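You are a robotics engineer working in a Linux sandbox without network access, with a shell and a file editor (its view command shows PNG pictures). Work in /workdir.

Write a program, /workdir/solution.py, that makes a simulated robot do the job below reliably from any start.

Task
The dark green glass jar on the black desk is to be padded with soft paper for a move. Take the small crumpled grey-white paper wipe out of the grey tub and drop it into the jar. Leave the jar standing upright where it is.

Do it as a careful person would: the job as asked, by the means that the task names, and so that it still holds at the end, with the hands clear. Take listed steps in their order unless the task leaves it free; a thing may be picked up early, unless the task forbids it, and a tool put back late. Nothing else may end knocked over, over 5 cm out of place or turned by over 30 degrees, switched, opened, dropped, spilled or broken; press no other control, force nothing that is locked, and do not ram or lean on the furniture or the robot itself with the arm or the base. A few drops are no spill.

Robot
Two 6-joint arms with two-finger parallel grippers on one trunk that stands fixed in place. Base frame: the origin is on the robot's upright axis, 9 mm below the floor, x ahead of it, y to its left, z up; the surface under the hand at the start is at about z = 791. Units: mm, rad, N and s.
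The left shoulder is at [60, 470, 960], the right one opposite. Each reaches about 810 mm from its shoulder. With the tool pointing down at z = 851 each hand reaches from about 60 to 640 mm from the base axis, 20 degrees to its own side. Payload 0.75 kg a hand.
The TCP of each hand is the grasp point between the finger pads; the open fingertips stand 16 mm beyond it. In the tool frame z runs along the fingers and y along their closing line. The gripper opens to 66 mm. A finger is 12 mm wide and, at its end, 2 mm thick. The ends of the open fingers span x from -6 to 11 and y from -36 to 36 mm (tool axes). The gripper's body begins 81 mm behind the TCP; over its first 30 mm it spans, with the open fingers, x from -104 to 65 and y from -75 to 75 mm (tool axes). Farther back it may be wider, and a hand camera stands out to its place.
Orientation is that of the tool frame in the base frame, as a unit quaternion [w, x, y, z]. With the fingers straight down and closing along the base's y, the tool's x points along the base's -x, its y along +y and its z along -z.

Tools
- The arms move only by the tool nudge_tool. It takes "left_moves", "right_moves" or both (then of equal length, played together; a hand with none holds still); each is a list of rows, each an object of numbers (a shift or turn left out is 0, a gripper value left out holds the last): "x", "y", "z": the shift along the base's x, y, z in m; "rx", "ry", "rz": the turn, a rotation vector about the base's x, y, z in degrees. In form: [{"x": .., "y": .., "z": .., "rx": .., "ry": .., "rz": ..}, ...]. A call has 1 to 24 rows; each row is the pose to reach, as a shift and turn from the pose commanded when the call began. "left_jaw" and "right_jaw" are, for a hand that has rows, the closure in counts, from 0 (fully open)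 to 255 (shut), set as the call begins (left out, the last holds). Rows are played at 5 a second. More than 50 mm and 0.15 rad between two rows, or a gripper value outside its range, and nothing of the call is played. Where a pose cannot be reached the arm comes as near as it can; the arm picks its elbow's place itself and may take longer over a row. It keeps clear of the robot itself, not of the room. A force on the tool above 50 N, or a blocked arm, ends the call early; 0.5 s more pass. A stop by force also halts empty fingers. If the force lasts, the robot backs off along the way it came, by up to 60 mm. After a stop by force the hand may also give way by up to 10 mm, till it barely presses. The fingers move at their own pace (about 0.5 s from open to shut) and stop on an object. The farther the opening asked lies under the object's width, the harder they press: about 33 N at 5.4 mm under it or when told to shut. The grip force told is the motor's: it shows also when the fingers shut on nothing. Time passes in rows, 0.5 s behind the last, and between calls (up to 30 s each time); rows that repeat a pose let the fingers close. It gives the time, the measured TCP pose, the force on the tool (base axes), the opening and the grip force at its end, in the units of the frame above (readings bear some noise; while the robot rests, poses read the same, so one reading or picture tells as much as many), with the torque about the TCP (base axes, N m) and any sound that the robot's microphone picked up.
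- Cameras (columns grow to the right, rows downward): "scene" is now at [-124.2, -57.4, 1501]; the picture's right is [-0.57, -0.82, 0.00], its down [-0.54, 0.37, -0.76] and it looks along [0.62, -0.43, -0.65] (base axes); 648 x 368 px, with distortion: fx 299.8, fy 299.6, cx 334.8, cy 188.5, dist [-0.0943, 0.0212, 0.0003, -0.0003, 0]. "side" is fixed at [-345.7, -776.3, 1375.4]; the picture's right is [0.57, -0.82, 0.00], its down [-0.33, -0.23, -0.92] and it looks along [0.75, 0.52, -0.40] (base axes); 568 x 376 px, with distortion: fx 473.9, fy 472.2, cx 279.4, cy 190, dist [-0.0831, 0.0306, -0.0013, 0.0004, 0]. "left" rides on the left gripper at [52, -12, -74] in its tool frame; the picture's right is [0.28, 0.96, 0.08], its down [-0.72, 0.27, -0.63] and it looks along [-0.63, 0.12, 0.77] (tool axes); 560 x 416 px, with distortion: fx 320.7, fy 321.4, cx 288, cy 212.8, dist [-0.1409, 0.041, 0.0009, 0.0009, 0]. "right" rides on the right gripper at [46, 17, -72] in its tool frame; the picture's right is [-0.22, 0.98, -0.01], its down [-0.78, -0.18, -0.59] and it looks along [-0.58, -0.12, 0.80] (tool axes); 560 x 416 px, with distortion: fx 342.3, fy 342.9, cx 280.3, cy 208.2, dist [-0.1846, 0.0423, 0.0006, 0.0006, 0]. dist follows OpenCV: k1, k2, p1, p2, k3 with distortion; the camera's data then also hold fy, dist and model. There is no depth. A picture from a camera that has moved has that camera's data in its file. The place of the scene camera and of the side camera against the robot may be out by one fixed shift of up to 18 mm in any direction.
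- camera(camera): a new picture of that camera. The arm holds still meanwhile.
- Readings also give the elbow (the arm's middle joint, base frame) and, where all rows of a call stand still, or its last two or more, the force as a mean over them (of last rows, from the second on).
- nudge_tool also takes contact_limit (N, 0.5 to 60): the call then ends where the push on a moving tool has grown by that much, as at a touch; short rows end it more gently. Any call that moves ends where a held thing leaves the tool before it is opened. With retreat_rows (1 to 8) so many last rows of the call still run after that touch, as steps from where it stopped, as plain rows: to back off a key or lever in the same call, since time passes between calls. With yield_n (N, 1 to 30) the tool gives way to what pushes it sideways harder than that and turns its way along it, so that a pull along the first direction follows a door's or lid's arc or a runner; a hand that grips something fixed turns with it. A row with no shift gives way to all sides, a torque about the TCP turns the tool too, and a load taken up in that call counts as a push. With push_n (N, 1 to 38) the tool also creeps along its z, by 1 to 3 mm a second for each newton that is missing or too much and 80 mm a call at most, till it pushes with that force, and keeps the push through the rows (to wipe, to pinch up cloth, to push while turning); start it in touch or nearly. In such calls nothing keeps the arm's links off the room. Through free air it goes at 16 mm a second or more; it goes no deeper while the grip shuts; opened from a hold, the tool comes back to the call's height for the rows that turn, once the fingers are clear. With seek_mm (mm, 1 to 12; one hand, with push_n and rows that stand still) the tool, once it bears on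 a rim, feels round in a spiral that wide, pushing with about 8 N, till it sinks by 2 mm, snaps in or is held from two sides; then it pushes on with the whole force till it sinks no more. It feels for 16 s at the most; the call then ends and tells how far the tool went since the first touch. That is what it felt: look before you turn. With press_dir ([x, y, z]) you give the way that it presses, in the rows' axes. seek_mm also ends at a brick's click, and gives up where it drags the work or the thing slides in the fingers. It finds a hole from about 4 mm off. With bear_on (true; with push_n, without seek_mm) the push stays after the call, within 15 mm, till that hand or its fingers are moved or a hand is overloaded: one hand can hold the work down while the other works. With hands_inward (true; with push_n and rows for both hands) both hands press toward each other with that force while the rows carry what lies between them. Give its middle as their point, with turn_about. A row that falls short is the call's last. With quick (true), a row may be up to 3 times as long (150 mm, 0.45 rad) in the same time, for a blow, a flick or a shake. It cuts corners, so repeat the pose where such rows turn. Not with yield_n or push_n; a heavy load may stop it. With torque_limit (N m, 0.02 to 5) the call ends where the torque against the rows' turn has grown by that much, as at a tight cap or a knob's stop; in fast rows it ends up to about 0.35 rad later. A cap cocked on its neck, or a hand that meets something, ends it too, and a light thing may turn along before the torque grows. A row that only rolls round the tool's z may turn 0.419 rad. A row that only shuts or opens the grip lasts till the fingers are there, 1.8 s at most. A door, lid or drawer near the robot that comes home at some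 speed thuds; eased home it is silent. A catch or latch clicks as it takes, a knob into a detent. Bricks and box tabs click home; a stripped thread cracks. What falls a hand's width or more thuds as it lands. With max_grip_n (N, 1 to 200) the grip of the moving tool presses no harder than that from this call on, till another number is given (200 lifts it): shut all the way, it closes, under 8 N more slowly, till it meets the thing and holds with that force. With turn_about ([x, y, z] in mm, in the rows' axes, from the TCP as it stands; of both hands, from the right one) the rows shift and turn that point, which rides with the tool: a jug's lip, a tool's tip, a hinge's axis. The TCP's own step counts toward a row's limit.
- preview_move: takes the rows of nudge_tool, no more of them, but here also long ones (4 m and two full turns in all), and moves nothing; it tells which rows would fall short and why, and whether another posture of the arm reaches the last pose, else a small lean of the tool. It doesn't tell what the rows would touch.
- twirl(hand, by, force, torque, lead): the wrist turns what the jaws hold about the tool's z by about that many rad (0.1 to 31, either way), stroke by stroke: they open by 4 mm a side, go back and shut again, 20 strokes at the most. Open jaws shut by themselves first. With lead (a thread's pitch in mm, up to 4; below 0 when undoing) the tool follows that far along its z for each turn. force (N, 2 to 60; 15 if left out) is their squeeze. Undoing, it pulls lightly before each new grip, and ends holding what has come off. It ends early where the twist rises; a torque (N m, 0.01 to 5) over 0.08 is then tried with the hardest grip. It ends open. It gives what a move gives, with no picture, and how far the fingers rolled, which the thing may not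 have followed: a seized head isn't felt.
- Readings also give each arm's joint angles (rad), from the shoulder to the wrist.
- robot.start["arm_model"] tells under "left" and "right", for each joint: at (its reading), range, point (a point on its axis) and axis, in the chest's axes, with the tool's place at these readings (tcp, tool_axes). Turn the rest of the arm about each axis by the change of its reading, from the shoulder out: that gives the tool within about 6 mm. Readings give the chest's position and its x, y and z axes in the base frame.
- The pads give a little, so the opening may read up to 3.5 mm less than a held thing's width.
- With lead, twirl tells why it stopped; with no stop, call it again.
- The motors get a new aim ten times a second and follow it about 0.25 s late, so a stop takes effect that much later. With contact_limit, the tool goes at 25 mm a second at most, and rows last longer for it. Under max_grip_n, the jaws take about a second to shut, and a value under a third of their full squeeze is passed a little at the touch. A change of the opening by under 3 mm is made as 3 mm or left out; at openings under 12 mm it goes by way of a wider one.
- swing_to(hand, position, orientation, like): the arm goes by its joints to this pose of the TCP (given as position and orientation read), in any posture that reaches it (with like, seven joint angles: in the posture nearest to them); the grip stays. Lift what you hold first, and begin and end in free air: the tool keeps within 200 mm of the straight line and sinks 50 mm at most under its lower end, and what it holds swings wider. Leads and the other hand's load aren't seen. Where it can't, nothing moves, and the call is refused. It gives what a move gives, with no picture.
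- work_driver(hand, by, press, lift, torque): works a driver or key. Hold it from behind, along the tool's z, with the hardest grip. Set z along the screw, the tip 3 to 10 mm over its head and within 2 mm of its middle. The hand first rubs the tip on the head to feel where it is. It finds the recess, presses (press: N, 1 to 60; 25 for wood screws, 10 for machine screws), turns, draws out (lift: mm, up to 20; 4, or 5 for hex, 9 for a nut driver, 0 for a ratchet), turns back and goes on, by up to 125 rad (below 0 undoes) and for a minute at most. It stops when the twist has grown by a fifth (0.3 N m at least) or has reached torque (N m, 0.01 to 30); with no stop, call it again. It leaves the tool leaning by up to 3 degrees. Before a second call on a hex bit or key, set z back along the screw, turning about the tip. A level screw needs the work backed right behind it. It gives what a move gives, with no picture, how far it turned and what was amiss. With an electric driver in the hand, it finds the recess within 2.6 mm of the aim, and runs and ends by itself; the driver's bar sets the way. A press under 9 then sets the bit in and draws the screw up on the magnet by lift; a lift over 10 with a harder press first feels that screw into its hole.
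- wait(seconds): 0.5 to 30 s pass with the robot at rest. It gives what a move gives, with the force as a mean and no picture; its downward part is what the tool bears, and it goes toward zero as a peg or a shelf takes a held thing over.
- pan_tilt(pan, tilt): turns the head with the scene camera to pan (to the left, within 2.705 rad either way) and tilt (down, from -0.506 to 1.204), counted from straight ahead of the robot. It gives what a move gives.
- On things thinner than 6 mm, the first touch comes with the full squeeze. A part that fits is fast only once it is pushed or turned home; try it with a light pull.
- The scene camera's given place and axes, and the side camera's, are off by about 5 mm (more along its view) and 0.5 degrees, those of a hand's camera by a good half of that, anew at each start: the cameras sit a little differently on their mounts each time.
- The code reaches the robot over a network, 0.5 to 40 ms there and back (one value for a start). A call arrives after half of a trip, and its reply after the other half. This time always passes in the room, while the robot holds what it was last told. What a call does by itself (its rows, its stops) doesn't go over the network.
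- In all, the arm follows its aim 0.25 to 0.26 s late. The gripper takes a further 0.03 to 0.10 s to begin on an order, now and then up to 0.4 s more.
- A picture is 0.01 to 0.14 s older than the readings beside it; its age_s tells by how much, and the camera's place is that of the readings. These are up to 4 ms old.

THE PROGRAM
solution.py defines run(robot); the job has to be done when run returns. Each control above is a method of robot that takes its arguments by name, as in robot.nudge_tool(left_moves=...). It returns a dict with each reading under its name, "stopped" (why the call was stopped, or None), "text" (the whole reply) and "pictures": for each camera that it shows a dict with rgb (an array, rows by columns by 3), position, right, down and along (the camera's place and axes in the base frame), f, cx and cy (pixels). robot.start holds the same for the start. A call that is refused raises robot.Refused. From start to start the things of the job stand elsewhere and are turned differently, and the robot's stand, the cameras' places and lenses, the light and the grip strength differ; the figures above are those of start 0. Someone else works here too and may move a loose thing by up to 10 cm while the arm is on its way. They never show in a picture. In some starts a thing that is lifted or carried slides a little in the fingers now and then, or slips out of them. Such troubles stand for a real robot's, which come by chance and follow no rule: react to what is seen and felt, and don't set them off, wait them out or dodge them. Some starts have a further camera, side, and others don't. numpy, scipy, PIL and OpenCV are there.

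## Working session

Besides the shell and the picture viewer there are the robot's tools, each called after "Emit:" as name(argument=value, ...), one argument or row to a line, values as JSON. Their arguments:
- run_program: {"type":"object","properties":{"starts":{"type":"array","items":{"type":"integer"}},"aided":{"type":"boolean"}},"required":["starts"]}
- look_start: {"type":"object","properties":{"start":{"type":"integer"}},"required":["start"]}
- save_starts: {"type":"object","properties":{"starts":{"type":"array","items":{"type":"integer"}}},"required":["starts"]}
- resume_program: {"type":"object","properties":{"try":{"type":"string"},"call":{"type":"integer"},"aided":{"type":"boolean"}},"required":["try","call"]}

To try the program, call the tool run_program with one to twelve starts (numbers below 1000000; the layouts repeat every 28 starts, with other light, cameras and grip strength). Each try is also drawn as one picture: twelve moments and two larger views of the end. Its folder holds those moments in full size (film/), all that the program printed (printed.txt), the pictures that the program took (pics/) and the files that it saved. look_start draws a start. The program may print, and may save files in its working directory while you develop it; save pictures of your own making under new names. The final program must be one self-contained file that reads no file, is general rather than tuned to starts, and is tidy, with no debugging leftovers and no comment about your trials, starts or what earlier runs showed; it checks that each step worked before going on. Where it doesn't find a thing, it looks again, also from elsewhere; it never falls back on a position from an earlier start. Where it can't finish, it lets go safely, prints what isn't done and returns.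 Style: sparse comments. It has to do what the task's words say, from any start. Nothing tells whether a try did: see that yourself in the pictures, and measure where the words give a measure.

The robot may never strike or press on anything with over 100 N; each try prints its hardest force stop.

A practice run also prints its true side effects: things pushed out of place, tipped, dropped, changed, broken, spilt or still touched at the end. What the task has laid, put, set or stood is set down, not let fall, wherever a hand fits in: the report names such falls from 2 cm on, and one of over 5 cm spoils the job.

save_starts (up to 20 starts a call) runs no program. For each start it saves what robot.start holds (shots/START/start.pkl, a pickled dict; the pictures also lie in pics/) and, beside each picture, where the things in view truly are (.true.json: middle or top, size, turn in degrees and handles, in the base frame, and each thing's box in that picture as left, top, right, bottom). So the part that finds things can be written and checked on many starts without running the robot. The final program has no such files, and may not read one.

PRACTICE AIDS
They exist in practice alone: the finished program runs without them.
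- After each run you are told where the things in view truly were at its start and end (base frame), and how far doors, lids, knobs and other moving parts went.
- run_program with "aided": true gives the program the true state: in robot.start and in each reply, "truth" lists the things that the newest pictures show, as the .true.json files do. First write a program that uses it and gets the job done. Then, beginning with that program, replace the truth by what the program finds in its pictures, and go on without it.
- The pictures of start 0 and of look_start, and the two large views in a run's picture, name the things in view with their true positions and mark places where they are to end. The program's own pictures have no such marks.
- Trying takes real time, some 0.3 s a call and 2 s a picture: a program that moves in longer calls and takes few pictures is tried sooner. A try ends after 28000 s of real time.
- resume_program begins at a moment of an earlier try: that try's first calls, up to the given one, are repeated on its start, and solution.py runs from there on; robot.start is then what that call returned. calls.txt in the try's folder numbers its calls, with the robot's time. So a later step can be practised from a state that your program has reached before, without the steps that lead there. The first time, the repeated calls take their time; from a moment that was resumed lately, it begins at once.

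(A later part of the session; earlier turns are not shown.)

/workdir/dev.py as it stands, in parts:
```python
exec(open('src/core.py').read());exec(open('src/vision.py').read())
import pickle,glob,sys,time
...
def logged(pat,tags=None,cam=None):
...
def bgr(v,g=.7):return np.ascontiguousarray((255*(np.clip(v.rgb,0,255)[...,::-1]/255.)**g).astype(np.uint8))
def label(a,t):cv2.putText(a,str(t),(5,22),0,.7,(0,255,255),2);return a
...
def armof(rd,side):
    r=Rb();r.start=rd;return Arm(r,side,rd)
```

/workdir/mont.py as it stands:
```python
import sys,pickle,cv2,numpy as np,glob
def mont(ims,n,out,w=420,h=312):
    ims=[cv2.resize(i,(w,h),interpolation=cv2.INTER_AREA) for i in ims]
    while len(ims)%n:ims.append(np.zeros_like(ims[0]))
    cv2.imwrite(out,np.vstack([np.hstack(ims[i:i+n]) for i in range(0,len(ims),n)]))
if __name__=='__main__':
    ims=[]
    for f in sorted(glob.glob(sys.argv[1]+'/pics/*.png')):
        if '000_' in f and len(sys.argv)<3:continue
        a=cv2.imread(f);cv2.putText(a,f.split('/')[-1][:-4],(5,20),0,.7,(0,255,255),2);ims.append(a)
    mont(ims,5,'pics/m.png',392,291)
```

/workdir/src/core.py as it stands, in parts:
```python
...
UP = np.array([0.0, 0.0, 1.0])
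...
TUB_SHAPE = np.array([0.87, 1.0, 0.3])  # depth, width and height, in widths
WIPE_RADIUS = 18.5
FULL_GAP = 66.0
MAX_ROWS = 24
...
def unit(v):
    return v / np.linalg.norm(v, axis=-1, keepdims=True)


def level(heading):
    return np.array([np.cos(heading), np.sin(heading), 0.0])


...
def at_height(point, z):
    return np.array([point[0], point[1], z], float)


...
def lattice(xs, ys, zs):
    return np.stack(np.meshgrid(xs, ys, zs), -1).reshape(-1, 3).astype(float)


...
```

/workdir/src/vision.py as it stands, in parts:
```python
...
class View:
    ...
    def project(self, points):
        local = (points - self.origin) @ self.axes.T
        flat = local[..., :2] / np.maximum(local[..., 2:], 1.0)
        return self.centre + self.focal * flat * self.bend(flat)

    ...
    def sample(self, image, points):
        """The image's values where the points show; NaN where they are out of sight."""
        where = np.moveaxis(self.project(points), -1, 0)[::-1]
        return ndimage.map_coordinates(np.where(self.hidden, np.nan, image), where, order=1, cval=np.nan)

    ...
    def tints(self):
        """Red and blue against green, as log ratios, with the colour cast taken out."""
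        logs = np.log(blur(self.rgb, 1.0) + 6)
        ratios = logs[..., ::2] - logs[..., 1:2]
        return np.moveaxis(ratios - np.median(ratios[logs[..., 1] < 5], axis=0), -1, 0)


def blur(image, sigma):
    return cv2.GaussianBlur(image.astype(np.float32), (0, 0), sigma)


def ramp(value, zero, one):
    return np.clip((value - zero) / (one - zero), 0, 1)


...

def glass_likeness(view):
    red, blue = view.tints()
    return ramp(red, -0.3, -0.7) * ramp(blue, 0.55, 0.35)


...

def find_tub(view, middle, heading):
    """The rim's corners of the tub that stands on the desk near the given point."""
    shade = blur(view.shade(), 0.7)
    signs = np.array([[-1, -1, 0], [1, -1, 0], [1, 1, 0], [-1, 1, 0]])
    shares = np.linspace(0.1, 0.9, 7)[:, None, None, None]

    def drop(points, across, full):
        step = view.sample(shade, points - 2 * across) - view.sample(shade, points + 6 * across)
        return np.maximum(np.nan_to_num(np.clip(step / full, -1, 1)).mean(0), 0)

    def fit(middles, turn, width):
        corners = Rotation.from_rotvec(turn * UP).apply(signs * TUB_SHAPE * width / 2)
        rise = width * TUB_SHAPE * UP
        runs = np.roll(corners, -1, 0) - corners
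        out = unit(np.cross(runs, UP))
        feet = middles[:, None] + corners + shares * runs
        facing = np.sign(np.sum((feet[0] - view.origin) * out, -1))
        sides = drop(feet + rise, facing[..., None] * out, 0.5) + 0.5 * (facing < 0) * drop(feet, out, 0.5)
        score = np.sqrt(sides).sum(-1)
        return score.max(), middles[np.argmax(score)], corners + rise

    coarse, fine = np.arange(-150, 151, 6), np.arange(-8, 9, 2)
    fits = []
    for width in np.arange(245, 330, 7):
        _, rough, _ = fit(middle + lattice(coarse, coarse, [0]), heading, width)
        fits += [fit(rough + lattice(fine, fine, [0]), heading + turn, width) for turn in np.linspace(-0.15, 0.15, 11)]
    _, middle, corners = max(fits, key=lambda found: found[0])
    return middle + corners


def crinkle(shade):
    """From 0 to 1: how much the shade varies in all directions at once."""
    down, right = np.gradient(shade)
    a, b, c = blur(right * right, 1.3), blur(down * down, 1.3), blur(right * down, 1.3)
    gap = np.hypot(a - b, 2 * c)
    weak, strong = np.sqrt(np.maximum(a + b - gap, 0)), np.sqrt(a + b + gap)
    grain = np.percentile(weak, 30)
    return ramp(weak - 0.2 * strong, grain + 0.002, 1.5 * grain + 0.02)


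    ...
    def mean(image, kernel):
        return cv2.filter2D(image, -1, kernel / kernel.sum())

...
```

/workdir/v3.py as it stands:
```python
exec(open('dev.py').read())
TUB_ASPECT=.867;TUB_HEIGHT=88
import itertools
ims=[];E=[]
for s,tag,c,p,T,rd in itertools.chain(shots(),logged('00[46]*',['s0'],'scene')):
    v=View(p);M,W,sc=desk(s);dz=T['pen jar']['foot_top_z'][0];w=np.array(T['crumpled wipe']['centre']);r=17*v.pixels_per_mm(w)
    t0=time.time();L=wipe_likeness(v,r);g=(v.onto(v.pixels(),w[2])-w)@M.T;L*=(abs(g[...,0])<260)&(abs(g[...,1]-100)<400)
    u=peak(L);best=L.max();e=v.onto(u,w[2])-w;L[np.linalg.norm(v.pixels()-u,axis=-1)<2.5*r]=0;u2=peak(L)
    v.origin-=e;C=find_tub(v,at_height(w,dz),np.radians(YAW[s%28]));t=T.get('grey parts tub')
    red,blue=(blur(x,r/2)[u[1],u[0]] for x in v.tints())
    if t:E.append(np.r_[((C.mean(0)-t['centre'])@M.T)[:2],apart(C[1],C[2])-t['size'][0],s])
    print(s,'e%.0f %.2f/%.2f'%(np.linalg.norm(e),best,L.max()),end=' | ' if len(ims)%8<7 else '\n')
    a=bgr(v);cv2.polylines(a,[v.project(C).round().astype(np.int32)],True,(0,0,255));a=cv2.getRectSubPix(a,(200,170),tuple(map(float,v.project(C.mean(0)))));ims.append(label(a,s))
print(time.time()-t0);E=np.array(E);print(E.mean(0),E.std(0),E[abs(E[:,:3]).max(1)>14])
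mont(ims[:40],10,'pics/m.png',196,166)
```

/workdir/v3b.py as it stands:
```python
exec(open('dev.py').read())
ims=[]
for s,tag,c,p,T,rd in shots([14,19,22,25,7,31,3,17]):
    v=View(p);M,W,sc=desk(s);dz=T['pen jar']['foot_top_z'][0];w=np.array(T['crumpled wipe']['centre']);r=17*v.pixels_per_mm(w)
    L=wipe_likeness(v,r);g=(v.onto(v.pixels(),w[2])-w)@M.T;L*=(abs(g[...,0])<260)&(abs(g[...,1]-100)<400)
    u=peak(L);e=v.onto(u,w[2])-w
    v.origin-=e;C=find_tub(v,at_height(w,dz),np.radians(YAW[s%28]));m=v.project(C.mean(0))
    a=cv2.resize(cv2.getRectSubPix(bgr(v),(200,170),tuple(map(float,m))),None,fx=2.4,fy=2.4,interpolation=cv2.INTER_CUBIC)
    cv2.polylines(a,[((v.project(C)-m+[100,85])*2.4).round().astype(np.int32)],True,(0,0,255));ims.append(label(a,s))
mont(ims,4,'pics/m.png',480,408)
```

View /workdir/pics/m.png

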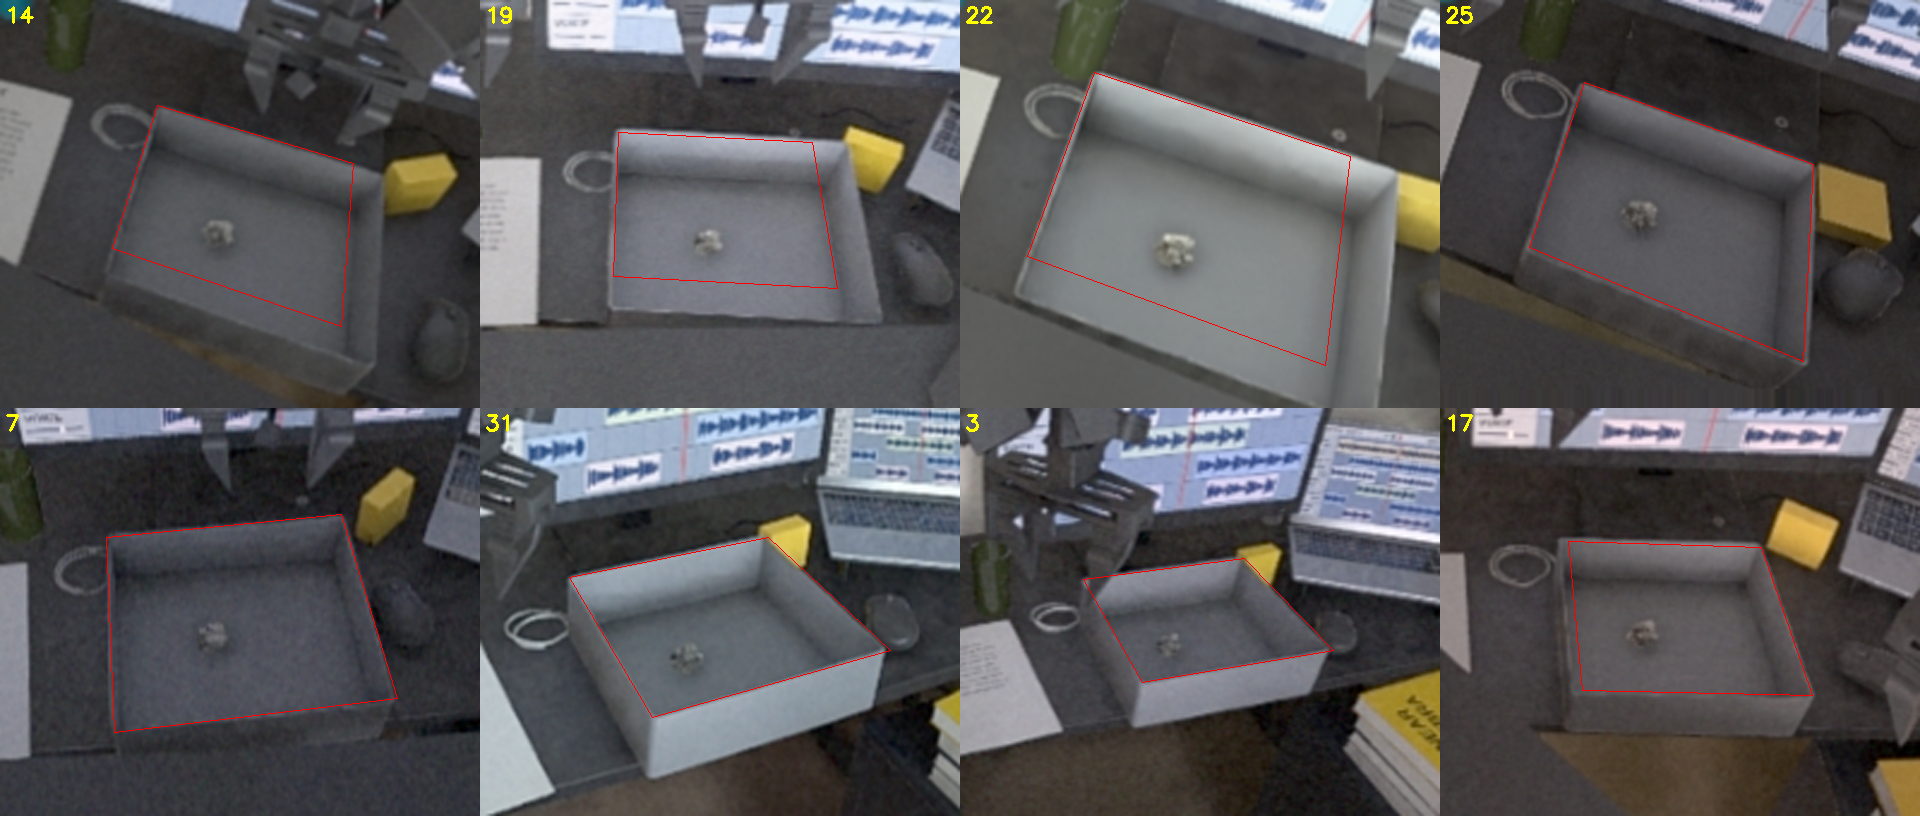

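```bash
cd /workdir && python - <<'EOF'
s=open('src/vision.py').read()
a=s.index('def find_tub');b=s.index('def crinkle')
s=s[:a]+'''def find_tub(view, middle, heading):
    """The rim's corners of the tub that stands on the desk near the given point, and how well they fit."""
    pale = blur(np.log(view.rgb.min(-1) + 12), 0.7)
    signs = np.array([[-1, -1, 0], [1, -1, 0], [1, 1, 0], [-1, 1, 0]])
    shares = np.linspace(0.08, 0.92, 8)[:, None, None, None]

    def contrast(bright, dark, full):
        step = view.sample(pale, bright) - view.sample(pale, dark)
        return np.maximum(np.nan_to_num(np.clip(step / full, -1, 1)).mean(0), 0)

    def fit(middles, turn, width):
        corners = Rotation.from_rotvec(turn * UP).apply(signs * TUB_SHAPE * width / 2)
        rise = width * TUB_SHAPE * UP
        runs = np.roll(corners, -1, 0) - corners
        out = unit(np.cross(runs, UP))
        feet = middles[:, None] + corners + shares * runs
        far = np.sum((feet[0] - view.origin) * out, -1) > 0
        away = np.where(far[..., None], out, -out)
        rim = feet + rise
        edge = np.maximum(contrast(rim - 2 * away, rim + 5 * away, 0.5), contrast(rim - out, rim + 5 * out, 0.5))
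        crease = np.minimum(contrast(feet + 10 * out, feet, 0.15), contrast(feet - 20 * out, feet, 0.15))
        foot = np.where(far, crease, contrast(feet - 2 * out, feet + 6 * out, 0.5))
        score = np.sqrt(edge + 0.5 * foot).mean(-1)
        return score.max(), middles[np.argmax(score)], corners + rise

    coarse, fine = np.arange(-150, 151, 6), np.arange(-8, 9, 2)
    fits = []
    for width in np.arange(245, 330, 7):
        _, rough, _ = fit(middle + lattice(coarse, coarse, [0]), heading, width)
        fits += [fit(rough + lattice(fine, fine, [0]), heading + turn, width) for turn in np.linspace(-0.15, 0.15, 11)]
    score, middle, corners = max(fits, key=lambda found: found[0])
    return middle + corners, score


'''+s[b:]
open('src/vision.py','w').write(s)
EOF
sed -i 's/C=find_tub/C,q=find_tub/' v3.py v3b.py && sed -i "s/print(s,'e%.0f %.2f\/%.2f'%(np.linalg.norm(e),best,L.max())/print(s,'%.2f'%q/" v3.py && python v3.py
```

```text
0 0.91 | 1 1.10 | 2 1.04 | 3 0.85 | 4 0.94 | 5 0.95 | 6 0.88 | 7 0.96
8 0.92 | 9 0.96 | 10 0.97 | 11 0.90 | 12 1.02 | 13 0.97 | 14 0.87 | 15 0.85
16 0.97 | 17 0.90 | 18 0.94 | 19 1.06 | 20 0.91 | 21 0.97 | 22 1.07 | 23 0.98
24 1.10 | 25 1.00 | 26 1.15 | 27 0.95 | 28 0.93 | 29 1.07 | 30 1.04 | 31 1.00
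32 0.98 | 33 0.97 | 34 0.93 | 35 0.96 | 36 0.87 | 37 0.99 | 38 0.94 | 39 0.88
10 0.85 | 15 1.04 | 17 0.89 | 18 0.95 | 2 1.12 | 20 0.92 | 23 0.95 | 25 0.92
26 1.14 | 4 0.96 | 5 0.93 | 7 0.96 | 61 0.95 | 73 0.85 | 79 0.85 | 81 0.92
82 1.11 | 1.7751193046569824
[ 4.5  3.8  2.6 24.9] [14.2 26.9  9.1 20.8] [[ 96.8 181.8 -53.   79. ]]
```

View /workdir/pics/m.png

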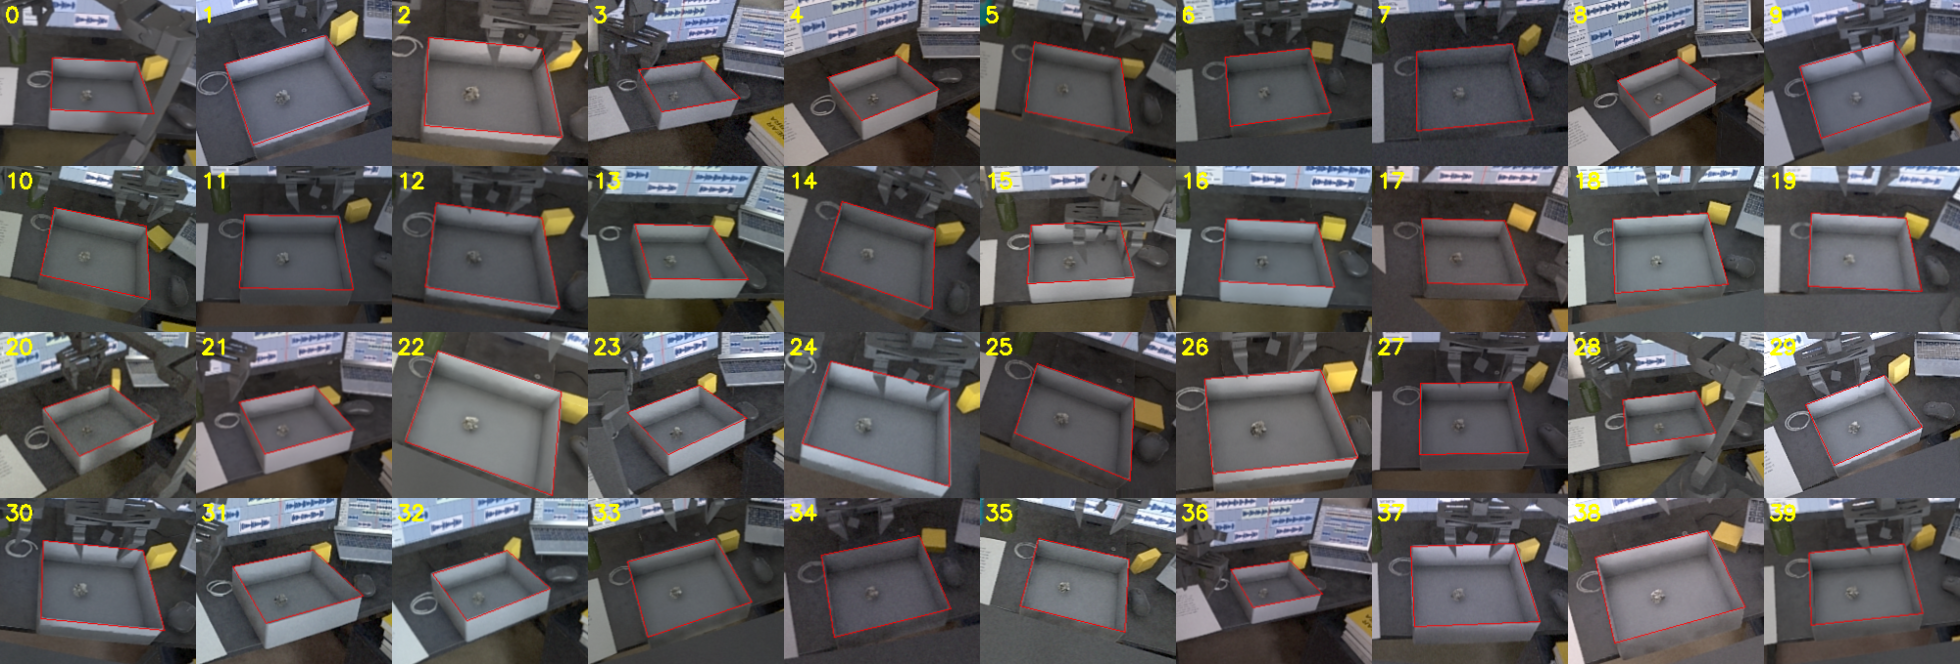

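```bash
cd /workdir && python - <<'EOF'
s=open('src/vision.py').read()
s=s.replace('''def glass_likeness(view):''','''def greenness(view):
    red, blue = view.tints()
    return -(0.6 * red + 0.4 * blue) * ramp(blue - red, 0.3, 0.15)


def glass_likeness(view):''')
s+='''

def fit_jar(view, mouth, radius, reach, rise):
    """The jar's mouth, within `reach` aside and `rise` in height of the guess, and the share of its outline seen."""
    green = blur(ramp(greenness(view), 0.04, 0.13), 0.7)
    around = np.array([level(angle) for angle in np.linspace(0, 2 * np.pi, 72, endpoint=False)])

    def outline_seen(mouths, band):
        to_lens = view.origin - mouths
        wall_shows = to_lens @ around.T > radius
        edge = mouths[:, None] + radius * around - JAR_HEIGHT * radius * wall_shows[..., None] * UP
        across = band * around * np.where(wall_shows, 2.0, 1.0)[..., None]
        inside, outside = view.sample(green, edge - across), view.sample(green, edge + across)
        return np.nan_to_num(inside - 1.5 * outside).mean(1)

    guess = mouth
    for step in (5.0, 2.0, 0.7):
        span, heights = np.arange(-reach, reach + 0.1, step), np.linspace(-rise, rise, 7)
        mouths = mouth + lattice(span, span, heights)
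        seen = outline_seen(mouths, max(step, 1.0))
        best = np.argmax(seen - 0.0002 * np.linalg.norm((mouths - guess) * [1, 1, 10], axis=1))
        mouth, reach, rise = mouths[best], 2 * step, rise / 2
    return mouth, seen[best]


def lies_in_jar(view, mouth, radius):
    """Whether a colourless patch of the wipe's size lies on the jar's green bottom."""
    green = blur(greenness(view), 1.0)
    around = np.array([level(angle) for angle in np.linspace(0, 2 * np.pi, 24, endpoint=False)])
    spots = lattice(np.linspace(-1, 1, 21), np.linspace(-1, 1, 21), [0])
    spots = 0.85 * radius * spots[np.linalg.norm(spots, axis=1) <= 1]
    spots = mouth + (WIPE_RADIUS - JAR_HEIGHT * radius) * UP + spots[:, None]
    inside = view.sample(green, spots + np.vstack([4 * around, 10 * around]))
    outside = view.sample(green, spots + 1.45 * WIPE_RADIUS * around)
    middle = np.median(inside, axis=1, keepdims=True)
    return np.max((inside < 0.045).mean(1) * (outside > middle + 0.045).mean(1))
'''
open('src/vision.py','w').write(s)
c=open('src/core.py').read()
c=c.replace("WIPE_RADIUS = 18.5\n","WIPE_RADIUS = 19.0\nJAR_HEIGHT = 3.53  # in radii\n")
open('src/core.py','w').write(c)
EOF
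cat > v5.py <<'EOF'
exec(open('dev.py').read())
ims=[];rng=np.random.default_rng(0);o={}
for s,tag,c,p,T,rd in logged('006*',['j0','j1','j2','j3','d0','d1'],'hand'):
    v=View(p);a=armof(rd,c);j=T['pen jar'];J=at_height(j['centre'],j['foot_top_z'][1]);R=35*(j['foot_top_z'][0]-9)/750
    t0=time.time();m,q=fit_jar(v,J+rng.uniform(-1,1,3)*[60,60,8],R,110,24)
    o.setdefault(s,[]).append('%s %s %.2f'%(tag,(m-J).round(),q)+(' in %.2f'%lies_in_jar(v,m,R) if tag[0]=='d' or tag=='j1' else ''))
    im=bgr(v);A=np.array([level(x) for x in np.linspace(0,6.28,40)])
    for z in(0,-3.53*R):cv2.polylines(im,[v.project(m+R*A+z*UP).round().astype(np.int32)],True,(0,0,255))
    ims.append(label(np.ascontiguousarray(im[:280,70:420]),f'{s} {tag}'))
for s in o:print(s,' | '.join(o[s]))
print(time.time()-t0)
mont(ims,7,'pics/m.png',280,224)
EOF
python v5.py
```

```text
61 j0 [ -1.  -7. -13.] 0.35 | j1 [-6. -4.  3.] 0.39 in 0.62 | j2 [-4. -2.  1.] 0.53 | j2 [-5. -1.  2.] 0.36 | j3 [-5. -1. -0.] 0.53 | d0 [-15.  -3. -25.] 0.24 in 0.96 | d1 [-12.  -5. -42.] 0.36 in 0.96
73 j0 [ 4.  3. -6.] 0.38 | j1 [ 0.  2. -4.] 0.50 in 0.49 | j2 [-0. -1. -2.] 0.35 | j2 [-1.  1. -2.] 0.37 | j3 [-2.  0. -1.] 0.55 | d0 [ -4.   7. -35.] 0.38 in 1.00 | d1 [ -4.   4. -27.] 0.38 in 1.00
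79 j0 [ 7. -3.  8.] 0.11 | j1 [-0.  1. -6.] 0.48 in 0.38 | j2 [ 0. -1. -5.] 0.57 | j2 [ 0. -1. -5.] 0.46 | j3 [ 1. -0. -7.] 0.60 | d0 [ 0. -0. -5.] 0.79 in 0.94 | d1 [ 0.  0. -5.] 0.72 in 0.90
81 j0 [ -3. -18.   1.] 0.32 | j1 [ -5. -10.   8.] 0.47 in 0.71 | j2 [-4. -8.  7.] 0.55 | j2 [-4. -8.  6.] 0.54 | j3 [-3. -9.  6.] 0.49 | d0 [-3. -8.  6.] 0.69 in 0.86 | d1 [-5. -9.  9.] 0.60 in 0.78
82 j0 [ 12.  12. -31.] 0.32 | j1 [  1.   1. -10.] 0.42 in 0.46 | j2 [  0.  -1. -12.] 0.33 | j2 [ -0.  -1. -11.] 0.30 | j3 [ -0.  -1. -10.] 0.32 | d0 [ -1.  -1. -10.] 0.57 in 0.58 | d1 [  0.   1. -10.] 0.55 in 0.55
0.21167945861816406
```

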